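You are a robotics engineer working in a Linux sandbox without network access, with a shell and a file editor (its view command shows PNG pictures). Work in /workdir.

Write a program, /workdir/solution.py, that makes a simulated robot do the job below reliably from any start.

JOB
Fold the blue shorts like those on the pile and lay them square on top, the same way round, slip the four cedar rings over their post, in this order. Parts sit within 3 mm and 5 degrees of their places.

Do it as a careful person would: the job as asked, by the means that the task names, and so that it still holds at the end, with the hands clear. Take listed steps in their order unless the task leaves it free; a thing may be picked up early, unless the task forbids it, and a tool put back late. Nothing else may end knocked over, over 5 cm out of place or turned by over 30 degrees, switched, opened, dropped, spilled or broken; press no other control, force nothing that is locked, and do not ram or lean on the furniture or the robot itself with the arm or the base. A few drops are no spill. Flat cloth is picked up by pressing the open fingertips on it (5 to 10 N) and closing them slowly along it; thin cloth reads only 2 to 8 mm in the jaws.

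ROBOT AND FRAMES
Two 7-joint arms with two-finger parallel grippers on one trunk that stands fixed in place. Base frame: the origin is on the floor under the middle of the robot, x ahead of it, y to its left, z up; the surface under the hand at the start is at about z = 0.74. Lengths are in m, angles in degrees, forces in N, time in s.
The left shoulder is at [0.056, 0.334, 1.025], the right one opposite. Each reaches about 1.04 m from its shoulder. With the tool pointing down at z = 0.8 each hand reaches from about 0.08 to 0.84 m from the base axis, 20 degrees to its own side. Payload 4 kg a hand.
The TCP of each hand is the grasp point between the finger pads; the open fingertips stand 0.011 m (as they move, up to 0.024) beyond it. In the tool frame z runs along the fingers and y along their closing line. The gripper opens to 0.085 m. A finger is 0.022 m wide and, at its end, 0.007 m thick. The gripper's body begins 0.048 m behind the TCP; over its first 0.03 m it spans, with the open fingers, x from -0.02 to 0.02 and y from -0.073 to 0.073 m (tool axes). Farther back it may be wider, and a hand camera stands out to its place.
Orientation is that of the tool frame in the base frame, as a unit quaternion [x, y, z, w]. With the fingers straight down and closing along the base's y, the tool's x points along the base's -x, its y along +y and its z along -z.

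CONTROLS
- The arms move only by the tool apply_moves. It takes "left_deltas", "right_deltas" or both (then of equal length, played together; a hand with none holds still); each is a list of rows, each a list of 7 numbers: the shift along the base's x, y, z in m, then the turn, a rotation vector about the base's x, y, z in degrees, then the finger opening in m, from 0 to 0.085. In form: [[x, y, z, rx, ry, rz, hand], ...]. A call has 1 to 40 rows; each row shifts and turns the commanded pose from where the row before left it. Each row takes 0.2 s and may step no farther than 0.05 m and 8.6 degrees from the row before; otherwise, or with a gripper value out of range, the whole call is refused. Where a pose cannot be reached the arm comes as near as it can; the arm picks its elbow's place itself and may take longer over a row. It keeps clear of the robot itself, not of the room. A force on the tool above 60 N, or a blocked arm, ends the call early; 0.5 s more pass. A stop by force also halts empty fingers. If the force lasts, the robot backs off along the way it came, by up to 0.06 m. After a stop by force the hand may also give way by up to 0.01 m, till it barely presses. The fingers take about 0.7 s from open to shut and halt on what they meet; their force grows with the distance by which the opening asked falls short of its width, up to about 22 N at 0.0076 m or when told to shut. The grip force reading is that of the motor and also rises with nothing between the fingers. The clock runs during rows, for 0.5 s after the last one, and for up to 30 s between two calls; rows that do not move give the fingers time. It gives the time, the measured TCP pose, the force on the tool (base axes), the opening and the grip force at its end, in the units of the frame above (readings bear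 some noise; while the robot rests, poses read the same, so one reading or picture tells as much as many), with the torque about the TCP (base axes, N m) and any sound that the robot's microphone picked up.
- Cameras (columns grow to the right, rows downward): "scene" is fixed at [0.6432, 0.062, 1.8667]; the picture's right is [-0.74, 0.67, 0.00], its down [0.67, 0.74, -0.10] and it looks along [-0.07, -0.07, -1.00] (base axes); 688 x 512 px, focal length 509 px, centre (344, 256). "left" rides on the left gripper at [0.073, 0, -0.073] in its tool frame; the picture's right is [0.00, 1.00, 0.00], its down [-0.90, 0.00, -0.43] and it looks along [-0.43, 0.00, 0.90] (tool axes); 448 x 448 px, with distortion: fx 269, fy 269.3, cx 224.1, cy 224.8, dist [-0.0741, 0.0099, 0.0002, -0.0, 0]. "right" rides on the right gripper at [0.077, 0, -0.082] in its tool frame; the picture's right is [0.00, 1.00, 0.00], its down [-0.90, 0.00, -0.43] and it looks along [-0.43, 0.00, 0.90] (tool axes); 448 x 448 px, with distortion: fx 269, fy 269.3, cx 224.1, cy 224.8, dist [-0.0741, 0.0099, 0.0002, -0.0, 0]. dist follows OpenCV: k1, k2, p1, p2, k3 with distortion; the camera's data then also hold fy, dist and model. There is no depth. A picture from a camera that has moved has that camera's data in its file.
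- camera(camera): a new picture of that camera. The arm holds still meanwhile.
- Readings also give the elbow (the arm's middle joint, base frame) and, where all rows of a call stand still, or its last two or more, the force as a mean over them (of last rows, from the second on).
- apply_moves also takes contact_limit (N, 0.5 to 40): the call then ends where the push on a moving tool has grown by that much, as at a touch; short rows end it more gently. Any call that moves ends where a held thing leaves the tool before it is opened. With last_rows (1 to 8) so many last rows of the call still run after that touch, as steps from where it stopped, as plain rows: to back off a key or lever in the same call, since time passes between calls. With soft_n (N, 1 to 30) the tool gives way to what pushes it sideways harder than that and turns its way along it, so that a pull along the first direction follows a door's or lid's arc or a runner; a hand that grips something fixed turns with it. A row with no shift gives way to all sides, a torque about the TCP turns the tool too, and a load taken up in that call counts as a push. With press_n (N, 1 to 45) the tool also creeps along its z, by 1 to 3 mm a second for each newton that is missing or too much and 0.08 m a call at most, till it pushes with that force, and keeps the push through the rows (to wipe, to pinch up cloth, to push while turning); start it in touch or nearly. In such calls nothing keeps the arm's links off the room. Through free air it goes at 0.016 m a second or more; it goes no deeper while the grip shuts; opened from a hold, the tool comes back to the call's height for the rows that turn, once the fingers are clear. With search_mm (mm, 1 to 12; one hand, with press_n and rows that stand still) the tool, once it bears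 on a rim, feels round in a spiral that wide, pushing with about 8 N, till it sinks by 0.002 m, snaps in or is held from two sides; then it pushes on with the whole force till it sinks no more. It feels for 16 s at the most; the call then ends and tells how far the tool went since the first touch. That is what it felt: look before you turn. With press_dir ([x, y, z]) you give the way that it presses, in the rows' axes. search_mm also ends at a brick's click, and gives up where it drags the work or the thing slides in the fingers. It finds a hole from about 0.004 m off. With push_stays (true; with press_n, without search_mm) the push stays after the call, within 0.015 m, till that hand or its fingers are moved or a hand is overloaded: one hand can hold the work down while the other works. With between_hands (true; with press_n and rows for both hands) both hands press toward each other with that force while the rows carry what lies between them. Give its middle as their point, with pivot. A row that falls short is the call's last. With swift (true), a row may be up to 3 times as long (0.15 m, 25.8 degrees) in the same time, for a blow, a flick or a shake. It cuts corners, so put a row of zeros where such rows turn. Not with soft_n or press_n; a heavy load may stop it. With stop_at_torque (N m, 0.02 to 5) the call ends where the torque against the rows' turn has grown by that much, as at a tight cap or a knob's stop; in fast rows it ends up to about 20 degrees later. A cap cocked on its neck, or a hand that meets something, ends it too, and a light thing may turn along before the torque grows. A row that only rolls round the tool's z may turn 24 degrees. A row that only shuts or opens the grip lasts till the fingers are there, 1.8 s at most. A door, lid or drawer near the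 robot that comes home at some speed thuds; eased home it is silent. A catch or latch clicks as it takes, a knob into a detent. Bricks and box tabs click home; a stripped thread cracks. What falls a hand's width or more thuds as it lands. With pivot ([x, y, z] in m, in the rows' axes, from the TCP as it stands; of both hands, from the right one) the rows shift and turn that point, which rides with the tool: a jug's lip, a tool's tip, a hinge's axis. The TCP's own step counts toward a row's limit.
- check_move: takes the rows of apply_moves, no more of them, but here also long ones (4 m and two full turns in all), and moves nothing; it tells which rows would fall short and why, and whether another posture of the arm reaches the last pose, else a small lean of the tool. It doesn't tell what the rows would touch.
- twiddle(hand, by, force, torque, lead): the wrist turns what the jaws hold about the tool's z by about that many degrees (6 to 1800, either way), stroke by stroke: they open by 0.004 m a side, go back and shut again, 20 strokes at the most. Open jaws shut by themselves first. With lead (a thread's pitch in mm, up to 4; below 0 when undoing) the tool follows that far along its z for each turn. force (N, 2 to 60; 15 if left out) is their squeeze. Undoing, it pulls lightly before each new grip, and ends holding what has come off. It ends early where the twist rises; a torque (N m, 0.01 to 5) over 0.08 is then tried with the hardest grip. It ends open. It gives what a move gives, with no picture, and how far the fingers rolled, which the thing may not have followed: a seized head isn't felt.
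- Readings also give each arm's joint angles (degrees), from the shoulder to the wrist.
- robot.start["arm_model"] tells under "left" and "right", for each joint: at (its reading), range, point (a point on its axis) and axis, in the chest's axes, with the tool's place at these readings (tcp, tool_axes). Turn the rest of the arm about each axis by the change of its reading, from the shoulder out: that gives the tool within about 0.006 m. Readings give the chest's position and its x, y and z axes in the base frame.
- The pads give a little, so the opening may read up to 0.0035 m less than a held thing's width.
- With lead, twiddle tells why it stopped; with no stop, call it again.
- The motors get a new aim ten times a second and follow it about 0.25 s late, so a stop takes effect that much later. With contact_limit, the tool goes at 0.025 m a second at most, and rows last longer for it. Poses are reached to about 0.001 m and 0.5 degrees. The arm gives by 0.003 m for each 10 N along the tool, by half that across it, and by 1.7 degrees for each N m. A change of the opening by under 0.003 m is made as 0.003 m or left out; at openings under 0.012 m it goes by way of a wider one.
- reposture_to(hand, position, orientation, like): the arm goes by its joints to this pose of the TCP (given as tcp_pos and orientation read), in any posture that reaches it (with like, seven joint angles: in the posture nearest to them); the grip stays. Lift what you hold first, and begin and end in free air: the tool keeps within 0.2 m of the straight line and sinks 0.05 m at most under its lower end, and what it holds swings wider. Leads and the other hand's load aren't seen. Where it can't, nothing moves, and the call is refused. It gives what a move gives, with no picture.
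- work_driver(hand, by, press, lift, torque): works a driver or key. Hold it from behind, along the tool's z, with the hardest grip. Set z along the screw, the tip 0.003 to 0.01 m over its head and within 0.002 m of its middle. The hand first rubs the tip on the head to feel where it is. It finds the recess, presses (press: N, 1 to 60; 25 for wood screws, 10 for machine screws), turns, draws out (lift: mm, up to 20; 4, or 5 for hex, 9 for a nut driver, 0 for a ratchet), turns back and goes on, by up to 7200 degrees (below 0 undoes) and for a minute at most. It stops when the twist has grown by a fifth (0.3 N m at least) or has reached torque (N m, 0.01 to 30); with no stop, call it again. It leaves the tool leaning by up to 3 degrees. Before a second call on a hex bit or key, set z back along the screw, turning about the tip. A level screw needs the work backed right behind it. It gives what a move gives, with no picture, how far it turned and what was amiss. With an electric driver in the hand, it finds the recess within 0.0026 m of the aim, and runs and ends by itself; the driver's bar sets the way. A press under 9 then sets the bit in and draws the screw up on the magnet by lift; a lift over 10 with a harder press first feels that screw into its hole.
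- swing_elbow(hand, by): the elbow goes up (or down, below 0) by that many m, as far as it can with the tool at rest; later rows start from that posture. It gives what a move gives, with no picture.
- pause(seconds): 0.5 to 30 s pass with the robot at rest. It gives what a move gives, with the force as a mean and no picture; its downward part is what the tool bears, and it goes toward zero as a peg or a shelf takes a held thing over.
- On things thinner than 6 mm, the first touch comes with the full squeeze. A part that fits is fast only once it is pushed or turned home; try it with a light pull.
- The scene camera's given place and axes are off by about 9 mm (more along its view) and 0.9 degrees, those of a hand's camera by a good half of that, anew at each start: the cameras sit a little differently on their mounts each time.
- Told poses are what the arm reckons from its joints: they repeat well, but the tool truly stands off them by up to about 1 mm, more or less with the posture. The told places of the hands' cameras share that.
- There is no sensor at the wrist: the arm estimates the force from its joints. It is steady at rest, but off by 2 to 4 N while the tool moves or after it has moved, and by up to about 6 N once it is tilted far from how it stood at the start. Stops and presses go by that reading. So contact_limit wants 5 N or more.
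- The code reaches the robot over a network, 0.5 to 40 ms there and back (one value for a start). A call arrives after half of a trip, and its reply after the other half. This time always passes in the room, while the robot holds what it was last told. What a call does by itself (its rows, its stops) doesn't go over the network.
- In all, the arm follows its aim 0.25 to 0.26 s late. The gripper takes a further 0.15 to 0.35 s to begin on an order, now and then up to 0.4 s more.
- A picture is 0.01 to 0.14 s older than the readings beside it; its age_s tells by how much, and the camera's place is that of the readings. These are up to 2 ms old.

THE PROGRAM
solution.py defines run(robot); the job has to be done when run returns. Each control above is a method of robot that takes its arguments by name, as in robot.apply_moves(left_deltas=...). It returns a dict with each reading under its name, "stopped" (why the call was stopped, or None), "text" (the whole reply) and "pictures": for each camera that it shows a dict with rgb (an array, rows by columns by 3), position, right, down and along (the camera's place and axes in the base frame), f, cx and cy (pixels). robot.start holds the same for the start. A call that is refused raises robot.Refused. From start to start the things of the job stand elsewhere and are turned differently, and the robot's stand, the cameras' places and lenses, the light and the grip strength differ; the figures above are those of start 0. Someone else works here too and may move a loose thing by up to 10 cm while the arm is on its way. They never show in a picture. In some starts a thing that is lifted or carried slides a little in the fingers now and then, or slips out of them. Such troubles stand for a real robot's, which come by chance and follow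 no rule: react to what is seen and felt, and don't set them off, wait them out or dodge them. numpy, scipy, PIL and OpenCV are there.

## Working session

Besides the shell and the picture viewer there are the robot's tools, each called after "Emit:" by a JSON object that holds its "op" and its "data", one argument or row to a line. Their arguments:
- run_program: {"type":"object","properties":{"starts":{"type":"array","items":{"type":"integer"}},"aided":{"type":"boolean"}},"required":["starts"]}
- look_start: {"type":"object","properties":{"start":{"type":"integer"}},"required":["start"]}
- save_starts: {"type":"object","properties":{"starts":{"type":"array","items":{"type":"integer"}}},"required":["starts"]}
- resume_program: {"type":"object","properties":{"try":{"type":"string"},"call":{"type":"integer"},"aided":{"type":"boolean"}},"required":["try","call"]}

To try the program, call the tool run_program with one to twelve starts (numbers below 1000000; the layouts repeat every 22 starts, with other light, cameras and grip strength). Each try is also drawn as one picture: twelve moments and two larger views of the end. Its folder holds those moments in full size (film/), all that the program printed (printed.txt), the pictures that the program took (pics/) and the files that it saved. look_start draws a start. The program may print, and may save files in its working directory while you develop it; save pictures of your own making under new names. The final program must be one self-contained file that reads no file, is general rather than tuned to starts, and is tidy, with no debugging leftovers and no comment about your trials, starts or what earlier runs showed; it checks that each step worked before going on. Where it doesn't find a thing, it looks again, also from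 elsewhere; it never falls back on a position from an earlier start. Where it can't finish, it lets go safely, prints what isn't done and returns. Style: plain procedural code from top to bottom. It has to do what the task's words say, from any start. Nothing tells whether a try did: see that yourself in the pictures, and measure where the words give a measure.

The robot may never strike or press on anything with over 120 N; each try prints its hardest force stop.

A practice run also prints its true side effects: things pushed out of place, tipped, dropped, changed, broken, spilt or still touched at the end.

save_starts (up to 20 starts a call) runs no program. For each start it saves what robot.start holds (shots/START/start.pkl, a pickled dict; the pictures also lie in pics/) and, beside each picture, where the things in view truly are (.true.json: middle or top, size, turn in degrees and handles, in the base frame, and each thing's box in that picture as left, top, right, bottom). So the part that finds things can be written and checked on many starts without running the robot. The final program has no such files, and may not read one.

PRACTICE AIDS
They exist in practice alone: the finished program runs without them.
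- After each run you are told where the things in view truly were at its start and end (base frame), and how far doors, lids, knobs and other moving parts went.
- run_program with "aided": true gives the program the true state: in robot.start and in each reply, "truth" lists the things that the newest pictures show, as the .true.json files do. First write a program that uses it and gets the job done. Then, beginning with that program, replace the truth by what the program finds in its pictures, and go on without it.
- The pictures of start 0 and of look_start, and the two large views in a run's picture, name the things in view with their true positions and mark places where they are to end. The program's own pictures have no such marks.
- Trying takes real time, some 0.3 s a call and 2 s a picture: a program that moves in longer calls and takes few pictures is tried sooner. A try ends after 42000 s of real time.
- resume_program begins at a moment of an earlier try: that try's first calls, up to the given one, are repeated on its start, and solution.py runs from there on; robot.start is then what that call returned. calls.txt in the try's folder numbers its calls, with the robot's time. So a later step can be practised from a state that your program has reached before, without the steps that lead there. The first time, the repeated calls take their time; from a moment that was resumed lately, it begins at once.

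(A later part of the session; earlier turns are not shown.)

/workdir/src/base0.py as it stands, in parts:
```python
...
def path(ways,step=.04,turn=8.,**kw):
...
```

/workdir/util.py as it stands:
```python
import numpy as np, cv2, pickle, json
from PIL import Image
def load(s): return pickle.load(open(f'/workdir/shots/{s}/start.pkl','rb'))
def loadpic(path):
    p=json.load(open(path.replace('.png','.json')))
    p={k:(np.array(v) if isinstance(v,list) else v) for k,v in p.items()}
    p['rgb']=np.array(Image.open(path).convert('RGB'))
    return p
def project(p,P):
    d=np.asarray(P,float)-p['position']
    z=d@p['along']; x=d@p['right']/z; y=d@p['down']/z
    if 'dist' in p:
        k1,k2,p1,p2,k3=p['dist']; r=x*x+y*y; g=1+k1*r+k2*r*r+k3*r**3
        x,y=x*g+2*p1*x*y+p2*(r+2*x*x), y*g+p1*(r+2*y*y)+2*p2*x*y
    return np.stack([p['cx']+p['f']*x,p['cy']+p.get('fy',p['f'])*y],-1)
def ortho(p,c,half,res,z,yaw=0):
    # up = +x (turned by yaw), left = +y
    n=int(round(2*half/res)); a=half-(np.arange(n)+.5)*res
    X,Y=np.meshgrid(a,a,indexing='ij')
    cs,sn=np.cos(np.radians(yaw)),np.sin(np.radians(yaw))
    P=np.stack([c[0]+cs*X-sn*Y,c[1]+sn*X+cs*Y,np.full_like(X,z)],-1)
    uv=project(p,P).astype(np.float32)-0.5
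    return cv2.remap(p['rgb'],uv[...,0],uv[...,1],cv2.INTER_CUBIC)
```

```bash
cd /workdir; python - <<'E'
from util import *
d=load(0)
print(d.keys())
for h in ('left','right'):
    m=d['arm_model'][h]
    print(h,m if not isinstance(m,dict) else '')
    if isinstance(m,dict):
        for k,v in m.items(): print(' ',k,v)
for s in range(22):
    d=load(s); print(s,d['left_tcp_pos'],d['left_joint angles'],d['right_tcp_pos'],d['right_joint angles'],np.round(d['left_orientation'],2))
E
cat fake.py; cat mk.sh
```

```text
dict_keys(['stopped', 'text', 'time_s', 'left_tcp_pos', 'left_orientation', 'left_force', 'left_torque', 'left_finger_gap', 'left_finger_force', 'left_joint angles', 'left_elbow', 'right_tcp_pos', 'right_orientation', 'right_force', 'right_torque', 'right_finger_gap', 'right_finger_force', 'right_joint angles', 'right_elbow', 'chest position', 'chest axes', 'pictures', 'arm_model'])
left 
  at [-42.43, 27.94, -75.37, 85.17, 27.09, 87.42, 147.61]
  range [[-175.0, 175.0], [-126.0, 126.0], [-175.0, 175.0], [2.0, 145.0], [-175.0, 175.0], [-117.0, 117.0], [-175.0, 175.0]]
  point [[0.06, 0.33, -0.1284], [0.0564, 0.334, 0.0], [0.1248, 0.4052, 0.1859], [0.1947, 0.4668, 0.3746], [0.3676, 0.3505, 0.3684], [0.4569, 0.2937, 0.3638], [0.4571, 0.2936, 0.1963]]
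  axis [[0.0, 0.0, -1.0], [-0.6747, 0.7381, 0.0], [0.3459, 0.3162, 0.8834], [0.4604, 0.7632, -0.4534], [0.8438, -0.5349, -0.0436], [0.5355, 0.8445, 0.0017], [0.0021, 0.0007, -1.0]]
  slides [False, False, False, False, False, False, False]
  tcp [0.4574, 0.2937, 0.0543]
  tool_axes [[-1.0, -0.0002, -0.0021], [-0.0002, 1.0, 0.0007], [0.0021, 0.0007, -1.0]]
right 
  at [-6.02, 19.0, -43.34, 85.49, 13.11, 80.7, 142.13]
  range [[-175.0, 175.0], [-126.0, 126.0], [-175.0, 175.0], [2.0, 145.0], [-175.0, 175.0], [-117.0, 117.0], [-175.0, 175.0]]
  point [[0.06, -0.33, -0.1284], [0.0594, -0.3353, 0.0], [0.1269, -0.3489, 0.1989], [0.1913, -0.351, 0.3993], [0.3501, -0.2197, 0.367], [0.4325, -0.1554, 0.3499], [0.4324, -0.1553, 0.1825]]
  axis [[0.0, 0.0, 1.0], [0.1049, 0.9945, 0.0], [-0.3237, 0.0342, -0.9455], [-0.5691, 0.7913, 0.2234], [-0.779, -0.6058, 0.1616], [-0.6139, 0.7894, -0.0004], [-0.0002, 0.0003, 1.0]]
  slides [False, False, False, False, False, False, False]
  tcp [0.4325, -0.1553, 0.0404]
  tool_axes [[-1.0, 0.0, -0.0002], [0.0, 1.0, -0.0003], [0.0002, -0.0003, -1.0]]
0 [0.4573, 0.2937, 1.0791] [-42.4, 27.9, -75.4, 85.2, 27.1, 87.4, 147.6] [0.4326, -0.1553, 1.0652] [-6.0, 19.0, -43.3, 85.5, 13.1, 80.7, 142.1] [0. 1. 0. 0.]
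1 [0.5236, 0.1453, 1.0019] [-0.8, 33.1, -39.1, 76.9, 20.7, 77.1, 141.7] [0.4612, -0.2886, 1.0331] [-42.7, 38.0, -85.0, 91.1, 38.0, 86.0, 135.9] [-0.  1.  0.  0.]
2 [0.1676, 0.6625, 1.1048] [-64.2, 4.8, 9.0, 90.6, -0.7, 84.7, -106.9] [0.3699, 0.0684, 0.9749] [52.5, 29.7, 0.9, 79.9, -0.5, 70.4, 128.4] [-0.  1. -0. -0.]
3 [0.4511, -0.0875, 1.1051] [43.6, 39.3, -9.1, 39.5, 5.9, 101.5, 130.5] [0.4192, -0.4354, 1.1055] [35.3, 12.7, 65.9, 88.0, -11.7, 86.7, -149.4] [0. 1. 0. 0.]
4 [0.4321, 0.522, 1.0848] [-6.6, 15.2, 28.3, 82.9, -7.2, 83.7, -145.2] [0.3762, 0.0062, 1.0186] [46.2, 22.3, -0.6, 83.7, 0.2, 74.1, 133.2] [0. 1. 0. 0.]
5 [0.505, 0.372, 1.0084] [33.8, 28.9, 61.5, 89.4, -25.8, 77.1, -149.4] [0.4523, -0.0845, 1.1004] [20.6, 21.8, -17.9, 70.4, 6.6, 88.7, 142.5] [0. 1. 0. 0.]
6 [0.4708, 0.4141, 1.0502] [36.1, 26.9, 73.7, 89.0, -25.9, 83.6, -141.2] [0.5315, -0.1101, 1.0236] [10.2, 32.7, -26.8, 69.5, 14.2, 81.0, 144.7] [0. 1. 0. 0.]
7 [0.3376, 0.4726, 0.9979] [-6.7, 3.7, 22.3, 112.4, -1.6, 64.2, -150.4] [0.3711, 0.0591, 1.0345] [52.2, 26.6, 1.6, 73.7, -0.7, 79.6, 129.6] [ 0.  1. -0.  0.]
8 [0.4279, 0.1689, 1.0857] [-0.5, 14.9, -31.9, 84.2, 7.9, 83.1, 148.5] [0.4905, -0.2353, 1.0016] [-24.8, 31.7, -59.7, 88.8, 28.2, 75.6, 141.8] [-0.  1.  0.  0.]
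9 [0.4693, 0.2736, 1.0837] [137.4, -44.2, 80.0, 85.0, 44.2, 100.5, 128.9] [0.445, -0.1156, 1.0845] [11.1, 19.8, -26.3, 77.4, 8.7, 84.8, 143.1] [ 0.  1. -0.  0.]
10 [0.376, -0.0062, 1.0104] [38.3, 23.2, -12.3, 84.5, 5.1, 72.8, 128.9] [0.3342, -0.5163, 1.0809] [-20.5, 2.6, 14.8, 97.5, -0.7, 79.9, -144.7] [0. 1. 0. 0.]
11 [0.4824, 0.2491, 1.0489] [-8.3, 19.2, -26.8, 85.0, 8.7, 77.8, 161.0] [0.4425, -0.125, 1.0817] [6.9, 19.6, -30.8, 79.0, 9.9, 84.1, 142.7] [0. 1. 0. 0.]
12 [0.4783, 0.2586, 1.0789] [-32.5, 30.0, -70.7, 80.7, 28.2, 88.7, 143.8] [0.5238, -0.145, 1.0069] [1.0, 32.1, -35.8, 76.4, 18.7, 77.3, 143.4] [-0.  1.  0.  0.]
13 [0.3969, 0.5288, 1.105] [-4.9, 11.1, 32.6, 84.6, -5.9, 86.0, -142.6] [0.3762, 0.013, 1.0742] [47.8, 21.5, 1.1, 74.5, -0.4, 84.1, 133.2] [0. 1. 0. 0.]
14 [0.4289, 0.6354, 1.0193] [-24.9, 25.1, 23.2, 80.7, -10.0, 76.1, -131.5] [0.3733, 0.0419, 1.0146] [50.2, 25.8, 0.7, 78.9, -0.3, 75.5, 130.6] [0. 1. 0. 0.]
15 [0.4375, 0.141, 1.0784] [0.1, 19.0, -37.6, 81.7, 11.5, 83.1, 142.6] [0.5091, -0.1882, 1.0474] [-9.9, 29.1, -45.8, 76.5, 20.5, 82.7, 145.3] [ 0.  1. -0.  0.]
16 [0.4372, 0.1417, 1.0597] [4.3, 18.3, -30.7, 84.8, 9.3, 79.5, 144.5] [0.4675, -0.2782, 1.0255] [-40.2, 38.5, -83.2, 90.9, 38.4, 85.0, 134.8] [0. 1. 0. 0.]
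17 [0.484, 0.2461, 1.0118] [-7.4, 20.9, -26.0, 89.6, 9.5, 71.7, 159.9] [0.414, -0.2006, 1.0923] [-27.2, 18.1, -64.0, 86.9, 16.3, 85.0, 142.9] [0. 1. 0. 0.]
18 [0.5204, 0.1568, 1.014] [-0.7, 30.8, -36.0, 77.0, 18.0, 77.8, 144.8] [0.4023, -0.2229, 1.1015] [-40.3, 26.7, -88.0, 88.1, 26.7, 90.8, 132.9] [0. 1. 0. 0.]
19 [0.5035, 0.2046, 1.0213] [-7.9, 26.5, -36.8, 82.5, 16.0, 76.4, 150.2] [0.4946, -0.226, 1.0227] [-24.8, 33.4, -64.4, 84.7, 30.2, 80.7, 139.3] [0. 1. 0. 0.]
20 [0.3757, -0.0022, 1.1014] [44.6, 20.1, -2.6, 71.7, 0.8, 88.2, 133.1] [0.5338, -0.5628, 1.0184] [-4.9, 34.4, 40.2, 70.1, -21.7, 82.8, -137.6] [0. 1. 0. 0.]
21 [0.4469, 0.3094, 1.0958] [-32.6, 15.3, -47.4, 84.7, 11.5, 85.0, 165.3] [0.4578, -0.0449, 0.9969] [24.6, 28.0, -17.4, 80.2, 8.5, 73.0, 137.4] [0. 1. 0. 0.]
# dry run with a kinematic stand-in, to catch Python errors before a long batch
import sys,os,pickle,json,importlib.util,numpy as np,copy
from scipy.spatial.transform import Rotation as Rot
class Fake:
    class Refused(Exception): pass
    def __init__(s,st,truth=None):
        s.start=pickle.load(open(f'/workdir/shots/{st}/start.pkl','rb')); s.r={k:v for k,v in s.start.items() if k!='pictures'}; s.truth=truth; s.r['pictures']={}
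    def apply_moves(s,left_deltas=None,right_deltas=None,swift=False,**kw):
        s.r=copy.deepcopy(s.r)
        if left_deltas and right_deltas: assert len(left_deltas)==len(right_deltas)
        for h,D in (('left',left_deltas),('right',right_deltas)):
            if not D: continue
            assert 1<=len(D)<=40
            for d in D:
                assert len(d)==7 and np.isfinite(d).all() and 0<=d[6]<=.085
                assert np.linalg.norm(d[:3])<=(.15 if swift else .05)+1e-9,d
                assert np.linalg.norm(d[3:6])<=(25.8 if swift else 8.6),d
                s.r[h+'_tcp_pos']=list(np.array(s.r[h+'_tcp_pos'])+d[:3]); s.r[h+'_orientation']=list((Rot.from_rotvec(d[3:6],degrees=True)*Rot.from_quat(s.r[h+'_orientation'])).as_quat()); s.r[h+'_finger_gap']=max(d[6],.008)
            n=len(D)
        s.r['time_s']=round(s.r['time_s']+.5+.2*n,1); s.r['text']=''; return s.r
    def camera(s,camera): return {**s.r,'pictures':{camera:s.start['pictures'][camera]},'truth':s.truth}
if __name__=='__main__':
    T=json.load(open('/workdir/shots/11/pics/000_scene.true.json'))['things']
    T[0].update({'own_corners':[[1.003,0.315,0.742],[0.508,0.289,0.742],[0.591,-0.14,0.742],[0.924,-0.143,0.751]],'neck':[0.701,-0.139,0.742]})
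    for k in range(12):
        d=f'/tmp/x_start{11+22*k}'; os.makedirs(d,exist_ok=True); os.chdir(d)
        sp=importlib.util.spec_from_file_location('s','/workdir/solution.py'); m=importlib.util.module_from_spec(sp); sp.loader.exec_module(m)
        m.blue=lambda p,P:np.ones(len(P),bool)
        m.run(Fake(11,T))
#!/bin/bash
cat "$@" > /workdir/solution.py
```

View /workdir/runs/015_start77/film/07_70s.png

```text
The path /workdir/runs/015_start77/film/07_70s.png does not exist. Please provide a valid path.
```

```bash
cd /workdir; for s in 11 33 55 77 99 121 165 187 231; do echo $s $(grep VARIANT runs/015_start$s/printed.txt) $(ls runs/015_start$s/pics/*scene.png | xargs -n1 basename | cut -c1-3| tr '\n' ' '); done; python - <<'E'
from show import *
import show as S_
T=[]
sp=[]
for s in (11,33,55,77,99,121,187,231):
    fs=sorted(glob.glob(f'/workdir/runs/015_start{s}/pics/*scene.png'))
    sp.append((s,os.path.basename(fs[3])[:3]))
ims=[]
for s,n in sp:
    p=loadpic(f'/workdir/runs/015_start{s}/pics/{n}_scene.png'); im=ortho(p,(.7,0),.36,.72/400,.745); cv2.putText(im,str(s),(3,14),0,.5,(255,0,0),1); ims.append(im)
Image.fromarray(np.vstack([np.hstack(ims[:4]),np.hstack(ims[4:])])).save('v/a.png')
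E
```

```text
11 VARIANT 0 1 1 0.04 000 004 009 014 020 025 033 037 045 048 055
33 VARIANT 1 1 2 0.04 000 003 010 015 022 028 036 040 046 052 060
55 VARIANT 2 3 1 0.04 000 004 012 017 023 028
77 VARIANT 0 3 2 0.05 000 004 009 014 021 027 035 040 045 051 060
99 VARIANT 1 4 1 0.04 000 004 011 016 022 027 032 041 044 051
121 VARIANT 2 4 2 0.04 000 003 011 016 023 028 033 038 044 053
165 VARIANT 2 5 2 0.04 000 004 013 018 026 031 039 044 051 061 066
187 VARIANT 1 1 1 0.05 000 003 010 015 021 027 035 039 048 051 058
231 VARIANT 0 5 1 0.03 000 003 008 013 018 024 033 038 043 052 055 062
```

View /workdir/v/a.png

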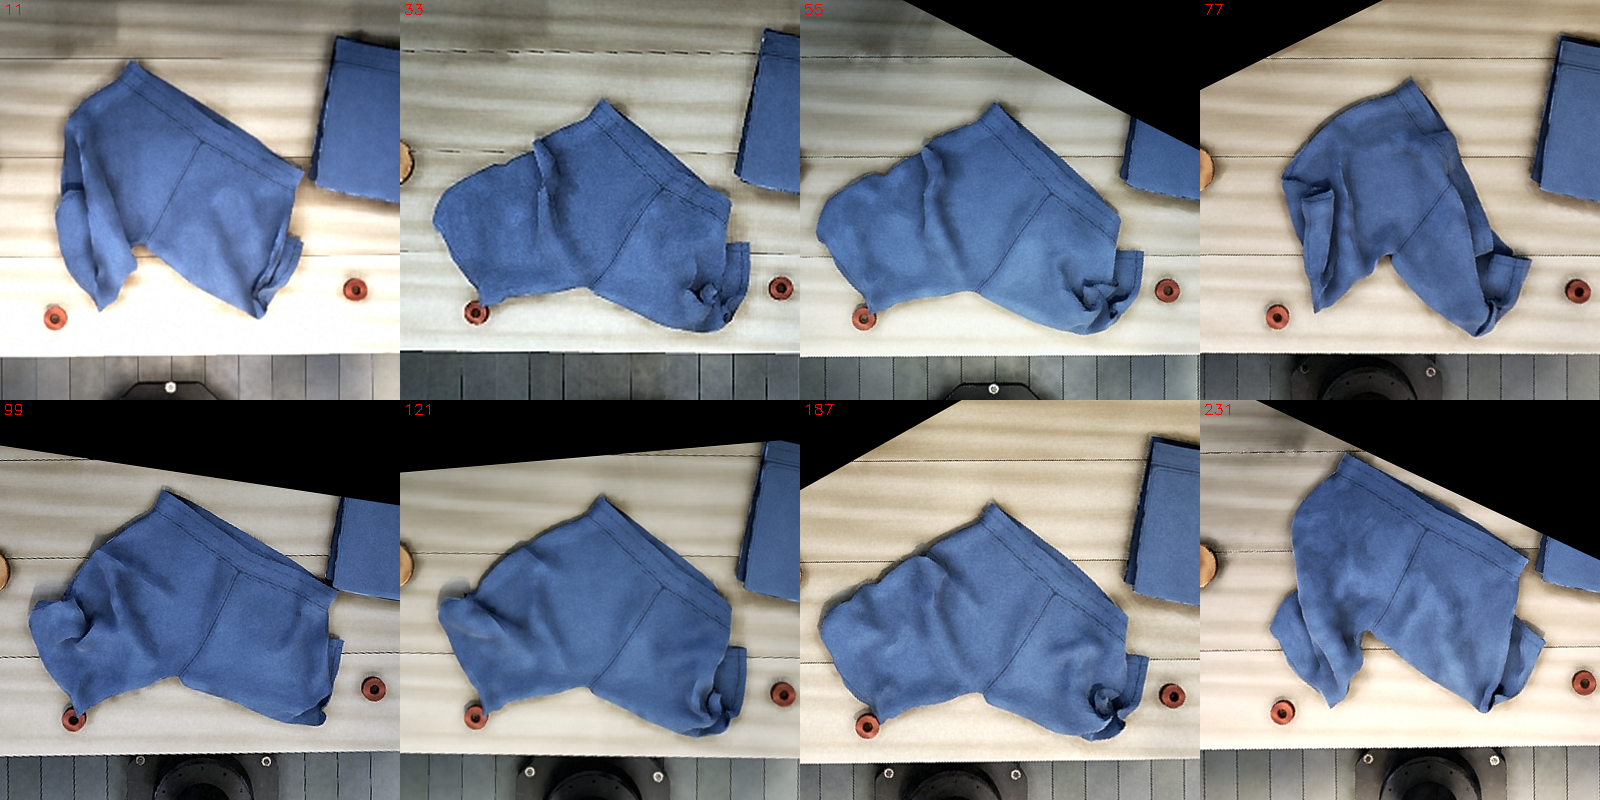

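```bash
cd /workdir; python - <<'E'
import json,glob,numpy as np
from util import *
for s in range(22):
    T={}
    for f in sorted(glob.glob(f'shots/{s}/pics/*.true.json')):
        for t in json.load(open(f))['things']: T[(t['name'],tuple(t['centre'][:2]))]=t
    g=lambda n:[list(k[1]) for k in T if k[0]==n]
    print(s,'heap',g('blue shorts'),'post',g('ring post'),'rings',g('cedar ring'),{T[k]['foot_top_z'][0] for k in T if k[0]=='cedar ring'},load(s)['chest position'][2])
E
cat tab.py
```

```text
0 heap [[0.654, -0.004]] post [[0.663, 0.256]] rings [[0.472, 0.262], [0.787, 0.353], [0.578, -0.149], [0.522, -0.428]] {0.74} 1.0248
1 heap [[0.724, -0.12]] post [[0.564, 0.245]] rings [[0.664, 0.211], [0.658, 0.096], [0.531, -0.667], [0.583, -0.313]] {0.74} 1.0248
2 heap [[0.514, 0.619]] post [[0.364, 0.749]] rings [[0.288, 0.811], [0.238, 0.725], [0.647, 0.221], [0.818, 0.164]] {0.74} 1.0248
3 heap [[0.6, -0.447]] post [[0.862, -0.115]] rings [[0.729, -0.23], [0.73, -0.105], [0.451, -0.578], [0.176, -0.706]] {0.74} 1.0247
4 heap [[0.639, 0.286]] post [[0.54, 0.729]] rings [[0.563, 0.831], [0.58, 0.619], [0.467, -0.061], [0.515, -0.199]] {0.74} 1.025
5 heap [[0.677, 0.055]] post [[0.538, 0.497]] rings [[0.809, 0.419], [0.673, 0.409], [0.525, -0.426], [0.558, -0.198]] {0.74} 1.0248
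6 heap [[0.664, 0.093]] post [[0.758, 0.306]] rings [[0.488, 0.447], [0.607, 0.474], [0.563, -0.208], [0.55, -0.277]] {0.74} 1.0248
7 heap [[0.505, 0.635]] post [[0.126, 0.746]] rings [[0.249, 0.66], [0.274, 0.776], [0.54, 0.373], [0.585, 0.211]] {0.74} 1.0248
8 heap [[0.663, -0.101]] post [[0.673, 0.292]] rings [[0.49, 0.452], [0.72, 0.121], [0.518, -0.332], [0.459, -0.517]] {0.74} 1.0248
9 heap [[0.729, -0.045]] post [[0.737, 0.387]] rings [[0.557, 0.298], [0.636, 0.181], [0.577, -0.354], [0.55, -0.151]] {0.74} 1.0248
10 heap [[0.517, -0.508]] post [[0.764, -0.334]] rings [[0.615, -0.188], [0.724, -0.197], [0.342, -0.513], [0.092, -0.848]] {0.74} 1.0249
11 heap [[0.687, -0.011]] post [[0.757, 0.383]] rings [[0.489, 0.225], [0.625, 0.481], [0.537, -0.319], [0.492, -0.492]] {0.74} 1.0248
12 heap [[0.685, -0.014]] post [[0.725, 0.314]] rings [[0.562, 0.135], [0.513, 0.339], [0.524, -0.181], [0.512, -0.401]] {0.74} 1.0247
13 heap [[0.564, 0.532]] post [[0.263, 0.916]] rings [[0.299, 0.79], [0.287, 0.652], [0.638, 0.212], [0.832, 0.059]] {0.74} 1.0248
14 heap [[0.595, 0.501]] post [[0.405, 0.7]] rings [[0.295, 0.58], [0.349, 0.821], [0.756, 0.406], [0.565, 0.268]] {0.74} 1.0248
15 heap [[0.669, -0.053]] post [[0.701, 0.129]] rings [[0.521, 0.267], [0.642, 0.225], [0.485, -0.502], [0.501, -0.229]] {0.74} 1.0247
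16 heap [[0.647, -0.102]] post [[0.543, 0.178]] rings [[0.7, 0.181], [0.549, 0.302], [0.463, -0.684], [0.493, -0.492]] {0.74} 1.0248
17 heap [[0.719, -0.075]] post [[0.605, 0.383]] rings [[0.584, 0.074], [0.743, 0.15], [0.43, -0.171], [0.563, -0.554]] {0.74} 1.0247
18 heap [[0.666, -0.056]] post [[0.608, 0.124]] rings [[0.617, 0.386], [0.497, 0.032], [0.535, -0.269], [0.512, -0.655]] {0.74} 1.0245
19 heap [[0.67, -0.098]] post [[0.535, 0.29]] rings [[0.615, 0.15], [0.72, 0.357], [0.555, -0.345], [0.581, -0.59]] {0.74} 1.0247
20 heap [[0.595, -0.546]] post [[0.927, -0.315]] rings [[0.708, -0.173], [0.768, -0.435], [0.32, -0.523], [0.145, -0.681]] {0.74} 1.0248
21 heap [[0.672, 0.078]] post [[0.575, 0.329]] rings [[0.711, 0.325], [0.677, 0.439], [0.462, -0.235], [0.464, -0.33]] {0.74} 1.0247
from util import *
ZT=.74
def sample(p,P):
    d=P-p['position']; front=(d@p['along'])>.55*np.linalg.norm(d,axis=-1)
    uv=project(p,np.where(front[...,None],P,p['position']+p['along'])).astype(np.float32)-.5
    h,w=p['rgb'].shape[:2]
    ok=front&(uv[...,0]>1)&(uv[...,0]<w-2)&(uv[...,1]>1)&(uv[...,1]<h-2)
    return cv2.remap(p['rgb'],uv[...,0],uv[...,1],cv2.INTER_LINEAR).astype(np.float32),ok
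def wood(rgb):
    s=rgb.sum(-1)+30
    return np.clip((rgb[...,0]-rgb[...,2])/s*25,-1,1.5)+np.log(s)
def edge_scores(pics,n,offs,along):
    t=np.array([-n[1],n[0]])
    P=offs[:,None,None]*n+along[None,:,None]*t; P=np.dstack([P,np.full(P.shape[:2],ZT)])
    tot=np.zeros(len(offs))
    for p in pics:
        rgb,ok=sample(p,P); w=wood(rgb); ok&=rgb.max(-1)>45
        g=np.zeros_like(w); g[2:-2]=np.where(ok[4:]&ok[:-4],np.clip(w[4:]-w[:-4],-.6,.6),0)
        tot+=g.sum(1)
    return tot
def front_edge(pics):
    best=(-1,)
    offs=np.arange(.3,.62,.004)
    for a in np.arange(-70,70.1,1.):
        n=np.array([np.cos(np.radians(a)),np.sin(np.radians(a))])
        sc=edge_scores(pics,n,offs,np.arange(-.7,.7,.02)); sc=np.convolve(sc,[1,2,3,2,1],'same')
        k=sc.argmax()
        if sc[k]>best[0]: best=(sc[k],a,offs[k])
    return best
if __name__=='__main__':
  for s in range(24):
    pics=list(load(s)['pictures'].values())
    sc,a,u0=front_edge(pics)
    n=np.array([np.cos(np.radians(a)),np.sin(np.radians(a))]); t=np.array([-n[1],n[0]])
    ends=[]
    for sg in (1,-1):
        offs=np.arange(-1.3,-.3,.004); e=edge_scores(pics,sg*t,offs,-sg*(u0+np.arange(.02,.6,.02))); k=e.argmax(); ends.append((round(sg*offs[k],3),round(e[k],1)))
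    T=json.load(open(f'shots/{s}/pics/000_scene.true.json'))['things']
    pile=None
    for c in ('scene','right','left'):
        for x in json.load(open(f'shots/{s}/pics/000_{c}.true.json'))['things']:
            if x['name']=='folded shorts' and x['centre'][2]>.76: pile=x
    f=lambda p:(round(float(np.dot(p[:2],n)-u0),2),round(float(np.dot(p[:2],t)),2))
    print(s,int(sc),a,round(u0,3),[(float(x),float(y)) for x,y in ends],'heap',f(T[0]['centre']),'post',f(T[1]['centre']),'pile',pile and (f(pile['centre']),pile['yaw']+90-a))
```

```bash
cd /workdir; cat > src/m.py <<'E'
import cv2
import numpy as np
from scipy.spatial.transform import Rotation

TABLE = 0.74
UP = np.array([0.0, 0.0, 1.0])
HANDS = ("left", "right")
SIDE = {"left": 1, "right": -1}
UPPER_ARM, FOREARM, WRIST = 0.4208, 0.3143, 0.3095
now = {}


# ---------------------------------------------------------------- geometry

def unit(v):
    v = np.asarray(v, float)
    return v / np.linalg.norm(v)


def way(degrees):
    return np.array([np.cos(np.radians(degrees)), np.sin(np.radians(degrees)), 0.0])


def heading(v):
    return np.degrees(np.arctan2(v[1], v[0]))


def wrap(degrees):
    return (degrees + 180) % 360 - 180


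def at(p, z=0.0):
    return np.array([p[0], p[1], z])


def leftward(v):
    return np.array([-v[1], v[0], 0.0])


def span(a, b):
    return np.hypot(a[0] - b[0], a[1] - b[1])


def frame(z, x):
    z = unit(z)
    x = unit(x - z * (x @ z))
    return Rotation.from_matrix(np.stack([x, np.cross(z, x), z], 1))


def turn(axis, degrees):
    return Rotation.from_rotvec(unit(axis) * np.radians(degrees))


# ---------------------------------------------------------------- arms

def shoulder(hand):
    return now["shoulder"][hand]


def position(hand):
    return np.array(now["reading"][hand + "_tcp_pos"])


def orientation(hand):
    return Rotation.from_quat(now["reading"][hand + "_orientation"])


def gap(hand):
    return now["reading"][hand + "_finger_gap"]


def elbow_and_wrist(hand, p, z, swing=15):
    wrist = p - WRIST * z - shoulder(hand)
    reach = np.clip(np.linalg.norm(wrist), 0.2, UPPER_ARM + FOREARM - 0.001)
    along = unit(wrist)
    out = SIDE[hand] * unit(leftward(along))
    up = SIDE[hand] * np.cross(along, out)
    base = (UPPER_ARM ** 2 - FOREARM ** 2 + reach ** 2) / (2 * reach)
    rise = np.sqrt(UPPER_ARM ** 2 - base ** 2)
    return base * along + rise * (np.cos(np.radians(swing)) * up + np.sin(np.radians(swing)) * out), wrist


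def slack(hand, p, z):
    """How far (m) the tool at p, pointing along z, is inside the arm's limits."""
    elbow, wrist = elbow_and_wrist(hand, p, z, 0)
    reach = np.linalg.norm(wrist)
    bend = np.degrees(np.arccos(np.clip(unit(wrist - elbow) @ z, -1, 1)))
    return min(UPPER_ARM + FOREARM - 0.012 - reach, reach - 0.29, (110 - bend) / 300)


def posture(hand, p, rotation):
    """Joint angles for this pose with the elbow up and a little out."""
    elbow, wrist = elbow_and_wrist(hand, p, rotation.apply(UP))
    upper, fore = unit(elbow), unit(wrist - elbow)
    bend = np.degrees(np.arccos(upper @ fore))
    upper_frame = frame(upper, fore)
    a, b, c = upper_frame.as_euler("ZYZ", degrees=True)
    if abs(c) > 90:
        a, b, c = wrap(a + 180), -b, wrap(c + 180)
    rest = (upper_frame * turn([0, 1, 0], bend)).inv() * rotation * turn(UP, 180)
    d, e, f = rest.as_euler("ZYZ", degrees=True)
    if abs(d) > 90:
        d, e, f = wrap(d + 180), -e, wrap(f + 180)
    s = SIDE[hand]
    return [float(q) for q in (-s * a, b, s * c, bend, s * d, e, s * f)]


def leaning(hand, p, yaw, toward=None, least=0):
    """Fingers down with the camera at this yaw, leaning no more than the reach needs."""
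    toward = unit(at(p - shoulder(hand))) if toward is None else toward
    options = []
    for lean in np.radians(np.arange(least, 111, 2.0)):
        options.append((slack(hand, p, np.sin(lean) * toward - np.cos(lean) * UP), lean))
        if options[-1][0] > 0:
            break
    return turn(-leftward(toward), np.degrees(max(options)[1])) * frame(-UP, way(yaw))


def level(hand, p, closing, least=0):
    """Like leaning, but the fingers close level along the given heading."""
    toward = way(closing + 90)
    toward *= np.sign(toward @ (p - shoulder(hand)))
    return leaning(hand, p, heading(toward), toward, least)


def yaw_of(rotation):
    z = rotation.apply(UP)
    axis = np.cross(z, -UP)
    if np.linalg.norm(axis) > 1e-6:
        rotation = turn(axis, np.degrees(np.arccos(np.clip(-z[2], -1, 1)))) * rotation
    return heading(rotation.apply([1, 0, 0]))


def tip_length(opening):
    """How far the fingertips stand beyond the TCP."""
    return 0.024 - 0.93 * (0.057 - np.sqrt(0.057 ** 2 - (opening / 2 - 0.005) ** 2))


def tip_offset(rotation, opening):
    """From the TCP to the lowest point of the fingertips, midway between them."""
    x, _, z = rotation.as_matrix().T
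    return z * tip_length(opening) - x * 0.010 * np.clip(4 * x[2], -1, 1)


def move(ways, step=0.045, swing=8.0, **options):
    """Play waypoints (position, rotation, opening, least rows) for one or both hands. None keeps a value."""
    last = {h: (position(h), orientation(h), now["opening"][h]) for h in ways}
    rows = {h: [] for h in ways}
    for points in zip(*ways.values()):
        count, steps = 1, {}
        for h, point in zip(ways, points):
            point = (*point, None, None, None)
            goal = [old if new is None else new for old, new in zip(last[h], point)]
            shift, roll = goal[0] - last[h][0], (goal[1] * last[h][1].inv()).as_rotvec(degrees=True)
            count = max(count, np.linalg.norm(shift) / step, np.linalg.norm(roll) / swing, point[3] or 1)
            steps[h], last[h] = (shift, roll, last[h][2], goal[2]), goal
        count = int(np.ceil(count))
        for h, (shift, roll, first, final) in steps.items():
            for opening in np.linspace(first, final, count + 1)[1:]:
                rows[h].append([float(v) for v in (*shift / count, *roll / count, opening)])
    for first in range(0, len(rows[h]), 40):
        part = {h: rows[h][first:first + 40] for h in ways}
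        now["reading"] = now["robot"].apply_moves(**{h + "_deltas": part[h] for h in ways}, **options)
        now["opening"].update({h: part[h][-1][6] for h in ways})
        note("move", *ways)
        if now["reading"]["stopped"]:
            return False
    return True


def go(hand, p=None, rotation=None, opening=None, rows=None, **options):
    return move({hand: [(p, rotation, opening, rows)]}, **options)


def travel(hand, p, rotation):
    """Bring an empty hand through free air to a pose, in the usual posture."""
    robot = now["robot"]
    try:
        now["reading"] = robot.reposture_to(hand=hand, position=[float(v) for v in p],
                                            orientation=[float(v) for v in rotation.as_quat()],
                                            like=posture(hand, p, rotation))
        note("travel", hand, want=posture(hand, p, rotation))
    except robot.Refused as why:
        log("refused", hand, np.round(p, 3), why)
        go(hand, p, rotation)
    return np.linalg.norm(position(hand) - p) < 0.01


def rest(hand):
    p = shoulder(hand) + 0.40 * way(35 * SIDE[hand])
    if np.linalg.norm(position(hand) - p) > 0.01:
        travel(hand, p, leaning(hand, p, 35 * SIDE[hand]))


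def aim(eye, target, top):
    """The tool pose that puts the hand's camera at eye, looking at target, with top upward in its picture."""
    along = unit(target - eye)
    rotation = frame(along, top) * turn([0, 1, 0], 25.6)
    return eye - rotation.apply([0.075, 0, -0.078]), rotation


def begin(robot):
    start = robot.start
    chest = np.array(start["chest position"])
    now.update(robot=robot, reading=start, opening={}, shoulder={})
    for hand in HANDS:
        now["shoulder"][hand] = chest + start["arm_model"][hand]["point"][1] if "arm_model" in start else np.array([.057, .334 * SIDE[hand], 1.025])
        now["opening"][hand] = min(gap(hand), 0.085)


# ---------------------------------------------------------------- dev
import time, os, pickle
T0 = time.time()
def log(*a):
    with open("log.txt", "a") as f:
        print(*[np.round(x, 4).tolist() if isinstance(x, (np.ndarray, float)) else x for x in a], file=f)
def note(tag, *hands, want=None):
    r = now["reading"]
    extra = [l for l in r['text'].split('\n') if l and not l.startswith(('stops so far', 'left_', 'right_', 'chest', 'time_s')) and 'allow a turn' not in l]
    log(f" {tag} t={r['time_s']} real={time.time()-T0:.0f}", *[f"{h[0]}:{np.round(r[h+'_tcp_pos'],3).tolist()} F{r[h+'_force']} g{r[h+'_finger_gap']} q{np.round(r[h+'_joint angles']).astype(int).tolist()}" for h in hands], '' if want is None else np.round(want).astype(int).tolist(), extra or '')
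def snap(camera, tag):
    r = now["robot"].camera(camera=camera); p = dict(r["pictures"][camera]); now["n"] = now.get("n", 0) + 1
    for t in r.get("truth") or []:
        if t["name"] == "blue shorts": now["shorts"] = t
    pickle.dump(dict(pic=p, truth=r.get("truth"), camera=camera, tcp={h: position(h) for h in HANDS}, quat={h: orientation(h).as_quat() for h in HANDS}), open(f"s{now['n']:03d}_{tag}.pkl", "wb"))
    log("snap", now["n"], camera, tag)
    return p, r.get("truth") or []
E
cat > src/a1.py <<'E'
def run(robot):
    begin(robot); T = {}
    def take(c, tag):
        p, tr = snap(c, tag)
        for t in tr: T[(t['name'], round(t['centre'][0], 2), round(t['centre'][1], 2), round(t['centre'][2], 2))] = t
        return tr
    for h in HANDS: rest(h)
    take('scene', 'scene')
    for h in HANDS:
        s = SIDE[h]
        for a, r, z, far, roll in ((60, .40, 1.25, .62, 30), (20, .42, 1.25, .66, -40), (-15, .46, 1.25, .70, 40), (-45, .46, 1.22, .72, -20)):
            eye = at(shoulder(h) + r * way(a * s), z)
            travel(h, *aim(eye, at(shoulder(h) + far * way(a * s), TABLE), way((a + roll) * s))); take(h, 'survey')
        rest(h)
    things = lambda n: [t for k, t in T.items() if k[0] == n]
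    near = lambda p: min(HANDS, key=lambda h: span(p, shoulder(h)))
    piles = things('folded shorts'); log('PILES', piles)
    post = np.array(things('ring post')[0]['centre']); rings = [np.array(t['centre']) for t in things('cedar ring')]
    if piles:
        top = max(piles, key=lambda t: t['centre'][2]); c = np.array(top['centre']); h = near(c); e = unit(at(c - shoulder(h))); d = span(c, shoulder(h))
        for back, z in ((max(.03, d - .78), 1.15), (max(.15, d - .65), 1.10)):
            travel(h, *aim(at(c - e * back, z), c, e)); take(h, 'pile')
        A = way(top['yaw'] + 90); p = at(c - A * .18, TABLE + .003); R = leaning(h, at(p, .8), heading(A), least=25)
        if min(span(p, r) for r in rings) > .05:
            travel(h, p - tip_offset(R, 0) + UP * .12, R); go(h, opening=0); go(h, p - tip_offset(R, 0)); go(h, position(h) + A * .075, contact_limit=14); go(h, position(h) - A * .02); go(h, position(h) + UP * .12, opening=.085)
            travel(h, *aim(at(c - e * max(.03, d - .78), 1.15), c, e)); log('PUSHED', [t for t in take(h, 'pushed') if t['name'] == 'folded shorts'])
        rest(h)
    h = near(post)
    for k, ring in enumerate(sorted(rings, key=lambda r: span(r, post))[:2]):
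        far = max((ring, post), key=lambda p: span(p, shoulder(h))); hd = lambda p: heading(p - shoulder(h))
        lean = max(np.degrees(np.arccos(-level(h, at(p, z), hd(p) + 90).apply(UP)[2])) for p in (ring, post) for z in (.76, .89))
        R = level(h, at(ring, .76), hd(ring) + 90, lean); x, _, z = R.as_matrix().T
        off = z * (tip_length(.042) - .010); off[2] = tip_offset(R, .042)[2] + .0055
        log('ring', ring, 'lean', lean)
        travel(h, ring - off + UP * .12, R); tr = take(h, 'ring')
        ring = min((np.array(t['centre']) for t in tr if t['name'] == 'cedar ring'), key=lambda p: span(p, ring)); ring[2] = .7475
        move({h: [(ring - off + UP * .03, R, .065), (ring - off, R, .065, 2), (None, None, .03, 1)]}); go(h, position(h) + UP * .105); take(h, 'held')
        Q = turn(UP, wrap(hd(post) - hd(ring))); R = Q * R; off = Q.apply(off); e = way(hd(post))
        go(h, at(post, .85) - off - e * .04, R); tr = take(h, 'nearpost'); post = [np.array(t['centre']) for t in tr if t['name'] == 'ring post'][0]
        log('TRUTH', tr)
        go(h, at(post, .838) - off); take(h, 'over')
        ok = go(h, at(post, .80) - off, contact_limit=6); take(h, 'on')
        if ok: go(h, at(post, .778 + .015 * k) - off, contact_limit=6); go(h, opening=.065); go(h, position(h) + UP * .12)
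        else: go(h, position(h) + UP * .02); break
        log('AFTER', [t for t in take(h, 'done') if span(t['centre'], post) < .05])
E
cat > fake.py <<'E'
# dry run with a kinematic stand-in, to catch Python errors before a long batch
import sys,os,pickle,json,glob,importlib.util,numpy as np,copy
from scipy.spatial.transform import Rotation as Rot
class Fake:
    class Refused(Exception): pass
    def __init__(s,st,truth=None):
        s.start=pickle.load(open(f'/workdir/shots/{st}/start.pkl','rb')); s.r={k:v for k,v in s.start.items() if k!='pictures'}; s.truth=truth; s.r['pictures']={}; s.r['text']=''
    def apply_moves(s,left_deltas=None,right_deltas=None,swift=False,**kw):
        s.r=dict(s.r)
        if left_deltas and right_deltas: assert len(left_deltas)==len(right_deltas)
        for h,D in (('left',left_deltas),('right',right_deltas)):
            if not D: continue
            assert 1<=len(D)<=40
            for d in D:
                assert len(d)==7 and np.isfinite(d).all() and 0<=d[6]<=.085,d
                assert np.linalg.norm(d[:3])<=(.15 if swift else .05)+1e-9,d
                assert np.linalg.norm(d[3:6])<=(25.8 if swift else 8.6),d
                s.r[h+'_tcp_pos']=list(np.array(s.r[h+'_tcp_pos'])+d[:3]); s.r[h+'_orientation']=list((Rot.from_rotvec(d[3:6],degrees=True)*Rot.from_quat(s.r[h+'_orientation'])).as_quat()); s.r[h+'_finger_gap']=max(d[6],.008)
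            n=len(D)
        s.r['time_s']=round(s.r['time_s']+.5+.2*n,1); return s.r
    def reposture_to(s,hand,position,orientation,like=None):
        s.r=dict(s.r); s.r[hand+'_tcp_pos']=position; s.r[hand+'_orientation']=orientation; s.r['time_s']+=3; return s.r
    def pause(s,seconds): return s.r
    def camera(s,camera): return {**s.r,'pictures':{camera:s.start['pictures'][camera]},'truth':s.truth() if callable(s.truth) else s.truth}
def module():
    sp=importlib.util.spec_from_file_location('s','/workdir/solution.py'); m=importlib.util.module_from_spec(sp); sp.loader.exec_module(m); return m
def truth0(st): return [t for f in sorted(glob.glob(f'/workdir/shots/{st}/pics/*.true.json')) for t in json.load(open(f))['things']]
if __name__=='__main__':
    for k in map(int,sys.argv[1:]):
        d=f'/tmp/x_start{k}'; os.system(f'rm -rf {d}'); os.makedirs(d); os.chdir(d)
        module().run(Fake(k%22,truth0(k%22)))
E
./mk.sh src/m.py src/a1.py; python fake.py 20 16; cut -c1-200 /tmp/x_start20/log.txt | head -50; python - <<'E'
from fake import *
m=module(); r=Fake(0); m.begin(r)
for s in (4,13,14):
    r=Fake(s); m.begin(r)
    for h in m.HANDS: print(np.round(m.posture(h,m.position(h),m.orientation(h))),r.start[h+'_joint angles'])
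p,R=m.aim(np.array([.5,0,1.2]),np.array([.5,0,.7]),np.array([1.,0,0])); print(R.apply([-.432,0,.902]),R.apply([-.902,0,-.432]))
E
```

```text
 travel t=3.0 real=0 l:[0.392, 0.563, 1.025] F[0.0, 0.0, 0.0] g0.0853 q[45, 20, -3, 72, 1, 88, 133] [-67, 18, -43, 94, 12, 73, -13] 
 travel t=6.0 real=0 r:[0.387, -0.565, 1.025] F[0.0, 0.0, 0.0] g0.0853 q[-5, 34, 40, 70, -22, 83, -138] [-67, 18, -43, 94, 12, 73, -13] 
snap 1 scene scene
 travel t=9.0 real=0 l:[0.287, 0.684, 1.144] F[0.0, 0.0, 0.0] g0.0853 q[45, 20, -3, 72, 1, 88, 133] [9, -15, 34, 117, 56, 57, -94] 
snap 2 left survey
 travel t=12.0 real=0 l:[0.471, 0.506, 1.146] F[0.0, 0.0, 0.0] g0.0853 q[45, 20, -3, 72, 1, 88, 133] [19, -11, 54, 112, -30, 41, 81] 
snap 3 left survey
 travel t=15.0 real=0 l:[0.523, 0.187, 1.146] F[0.0, 0.0, 0.0] g0.0853 q[45, 20, -3, 72, 1, 88, 133] [129, -10, 80, 107, 59, 58, -104] 
snap 4 left survey
 travel t=18.0 real=0 l:[0.413, 0.003, 1.115] F[0.0, 0.0, 0.0] g0.0853 q[45, 20, -3, 72, 1, 88, 133] [103, -11, 62, 121, -25, 15, 55] 
snap 5 left survey
 travel t=21.0 real=0 l:[0.392, 0.563, 1.025] F[0.0, 0.0, 0.0] g0.0853 q[45, 20, -3, 72, 1, 88, 133] [-67, 18, -43, 94, 12, 73, -13] 
 travel t=24.0 real=0 r:[0.282, -0.685, 1.144] F[0.0, 0.0, 0.0] g0.0853 q[-5, 34, 40, 70, -22, 83, -138] [9, -15, 34, 117, 56, 57, -94] 
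snap 6 right survey
 travel t=27.0 real=0 r:[0.466, -0.508, 1.146] F[0.0, 0.0, 0.0] g0.0853 q[-5, 34, 40, 70, -22, 83, -138] [19, -11, 54, 112, -30, 41, 81] 
snap 7 right survey
 travel t=30.0 real=0 r:[0.518, -0.188, 1.146] F[0.0, 0.0, 0.0] g0.0853 q[-5, 34, 40, 70, -22, 83, -138] [129, -10, 80, 107, 59, 58, -104] 
snap 8 right survey
 travel t=33.0 real=0 r:[0.409, -0.004, 1.115] F[0.0, 0.0, 0.0] g0.0853 q[-5, 34, 40, 70, -22, 83, -138] [103, -11, 62, 121, -25, 15, 55] 
snap 9 right survey
 travel t=36.0 real=0 r:[0.387, -0.565, 1.025] F[0.0, 0.0, 0.0] g0.0853 q[-5, 34, 40, 70, -22, 83, -138] [-67, 18, -43, 94, 12, 73, -13] 
PILES [{'name': 'folded shorts', 'centre': [0.405, -0.814, 0.764], 'size': [0.317, 0.278, 0.016], 'yaw': -135.0, 'tilt': 0, 'foot_top_z': [0.756, 0.772], 'box': [92, 417, 294, 512]}, {'name': 'folded 
 travel t=39.0 real=0 r:[0.372, -0.769, 1.045] F[0.0, 0.0, 0.0] g0.0853 q[-5, 34, 40, 70, -22, 83, -138] [-91, 16, -47, 101, 24, 40, -21] 
snap 10 right pile
 travel t=42.0 real=0 r:[0.324, -0.701, 0.992] F[0.0, 0.0, 0.0] g0.0853 q[-5, 34, 40, 70, -22, 83, -138] [-121, 12, -77, 140, -49, -20, 50] 
snap 11 right pile
 travel t=45.0 real=0 r:[0.279, -0.684, 0.889] F[0.0, 0.0, 0.0] g0.0853 q[-5, 34, 40, 70, -22, 83, -138] [-93, 19, -44, 132, 61, 17, -48] 
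 move t=45.7 real=0 r:[0.279, -0.684, 0.889] F[0.0, 0.0, 0.0] g0.008 q[-5, 34, 40, 70, -22, 83, -138]  
 move t=46.8 real=0 r:[0.279, -0.684, 0.769] F[0.0, 0.0, 0.0] g0.008 q[-5, 34, 40, 70, -22, 83, -138]  
 move t=47.7 real=0 r:[0.332, -0.738, 0.769] F[0.0, 0.0, 0.0] g0.008 q[-5, 34, 40, 70, -22, 83, -138]  
 move t=48.4 real=0 r:[0.318, -0.723, 0.769] F[0.0, 0.0, 0.0] g0.008 q[-5, 34, 40, 70, -22, 83, -138]  
 move t=49.5 real=0 r:[0.318, -0.723, 0.889] F[0.0, 0.0, 0.0] g0.085 q[-5, 34, 40, 70, -22, 83, -138]  
 travel t=52.5 real=0 r:[0.372, -0.769, 1.045] F[0.0, 0.0, 0.0] g0.085 q[-5, 34, 40, 70, -22, 83, -138] [-91, 16, -47, 101, 24, 40, -21] 
snap 12 right pushed
PUSHED [{'name': 'folded shorts', 'centre': [0.405, -0.814, 0.764], 'size': [0.317, 0.278, 0.016], 'yaw': -135.0, 'tilt': 0, 'foot_top_z': [0.756, 0.772]}, {'name': 'folded shorts', 'centre': [0.399, 
 travel t=55.5 real=0 r:[0.387, -0.565, 1.025] F[0.0, 0.0, 0.0] g0.085 q[-5, 34, 40, 70, -22, 83, -138] [-67, 18, -43, 94, 12, 73, -13] 
ring [0.768, -0.435, 0.747] lean 32.0
 travel t=58.5 real=0 r:[0.762, -0.434, 0.885] F[0.0, 0.0, 0.0] g0.085 q[-5, 34, 40, 70, -22, 83, -138] [-20, 45, -21, 82, 34, 26, -26] 
snap 13 right ring
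 move t=60.0 real=0 r:[0.762, -0.434, 0.766] F[0.0, 0.0, 0.0] g0.03 q[-5, 34, 40, 70, -22, 83, -138]  
 move t=61.1 real=0 r:[0.762, -0.434, 0.871] F[0.0, 0.0, 0.0] g0.03 q[-5, 34, 40, 70, -22, 83, -138]  
snap 14 right held
 move t=62.4 real=0 r:[0.881, -0.316, 0.868] F[0.0, 0.0, 0.0] g0.03 q[-5, 34, 40, 70, -22, 83, -138]  
snap 15 right nearpost
TRUTH [{'name': 'blue shorts', 'centre': [0.595, -0.546, 0.766], 'corners': [[0.514, -0.405, 0.751], [0.506, -0.622, 0.772], [0.644, -0.703, 0.745], [0.72, -0.471, 0.75]], 'top_z': 0.82, 'own_corners'
 move t=63.1 real=0 r:[0.921, -0.315, 0.856] F[0.0, 0.0, 0.0] g0.03 q[-5, 34, 40, 70, -22, 83, -138]  
snap 16 right over
 move t=63.8 real=0 r:[0.921, -0.315, 0.818] F[0.0, 0.0, 0.0] g0.03 q[-5, 34, 40, 70, -22, 83, -138]  
snap 17 right on
 move t=64.5 real=0 r:[0.921, -0.315, 0.796] F[0.0, 0.0, 0.0] g0.03 q[-5, 34, 40, 70, -22, 83, -138]  
[ -56.   17.  -40.   83.   11.   84. -165.] [-6.6, 15.2, 28.3, 82.9, -7.2, 83.7, -145.2]
[ 27.  25. -31.  84.  13.  75. 121.] [46.2, 22.3, -0.6, 83.7, 0.2, 74.1, 133.2]
[ -67.   14.  -49.   84.   11.   87. -162.] [-4.9, 11.1, 32.6, 84.6, -5.9, 86.0, -142.6]
[ 28.  24. -31.  74.  12.  85. 122.] [47.8, 21.5, 1.1, 74.5, -0.4, 84.1, 133.2]
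[ -58.   26.  -29.   80.   13.   76. -152.] [-24.9, 25.1, 23.2, 80.7, -10.0, 76.1, -131.5]
[ 33.  28. -28.  79.  13.  77. 118.] [50.2, 25.8, 0.7, 78.9, -0.3, 75.5, 130.6]
[ 1.49694012e-04  0.00000000e+00 -1.00011398e+00] [-1.00011398e+00  0.00000000e+00 -1.49694012e-04]/workdir/solution.py:258: RuntimeWarning: invalid value encountered in arccos
  lean = max(np.degrees(np.arccos(-level(h, at(p, z), hd(p) + 90).apply(UP)[2])) for p in (ring, post) for z in (.76, .89))
Traceback (most recent call last):
  File "/workdir/fake.py", line 31, in <module>
    module().run(Fake(k%22,truth0(k%22)))
    ~~~~~~~~~~~~^^^^^^^^^^^^^^^^^^^^^^^^^
  File "/workdir/solution.py", line 259, in run
    R = level(h, at(ring, .76), hd(ring) + 90, lean); x, _, z = R.as_matrix().T
  File "/workdir/solution.py", line 123, in level
    return leaning(hand, p, heading(toward), toward, least)
  File "/workdir/solution.py", line 112, in leaning
    for lean in np.radians(np.arange(least, 111, 2.0)):
                           ~~~~~~~~~^^^^^^^^^^^^^^^^^
ValueError: arange: cannot compute length
```

```bash
cd /workdir; sed -i 's/def elbow_and_wrist(hand, p, z, swing=15):/def elbow_and_wrist(hand, p, z, swing=0):/' src/m.py; sed -i 's/np.arccos(-level(h, at(p, z), hd(p) + 90).apply(UP)\[2\])/np.arccos(min(1, -level(h, at(p, z), hd(p) + 90).apply(UP)[2]))/' src/a1.py; ./mk.sh src/m.py src/a1.py; python fake.py 20 16 0 2 13 && echo ok
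```

```text
ok
```

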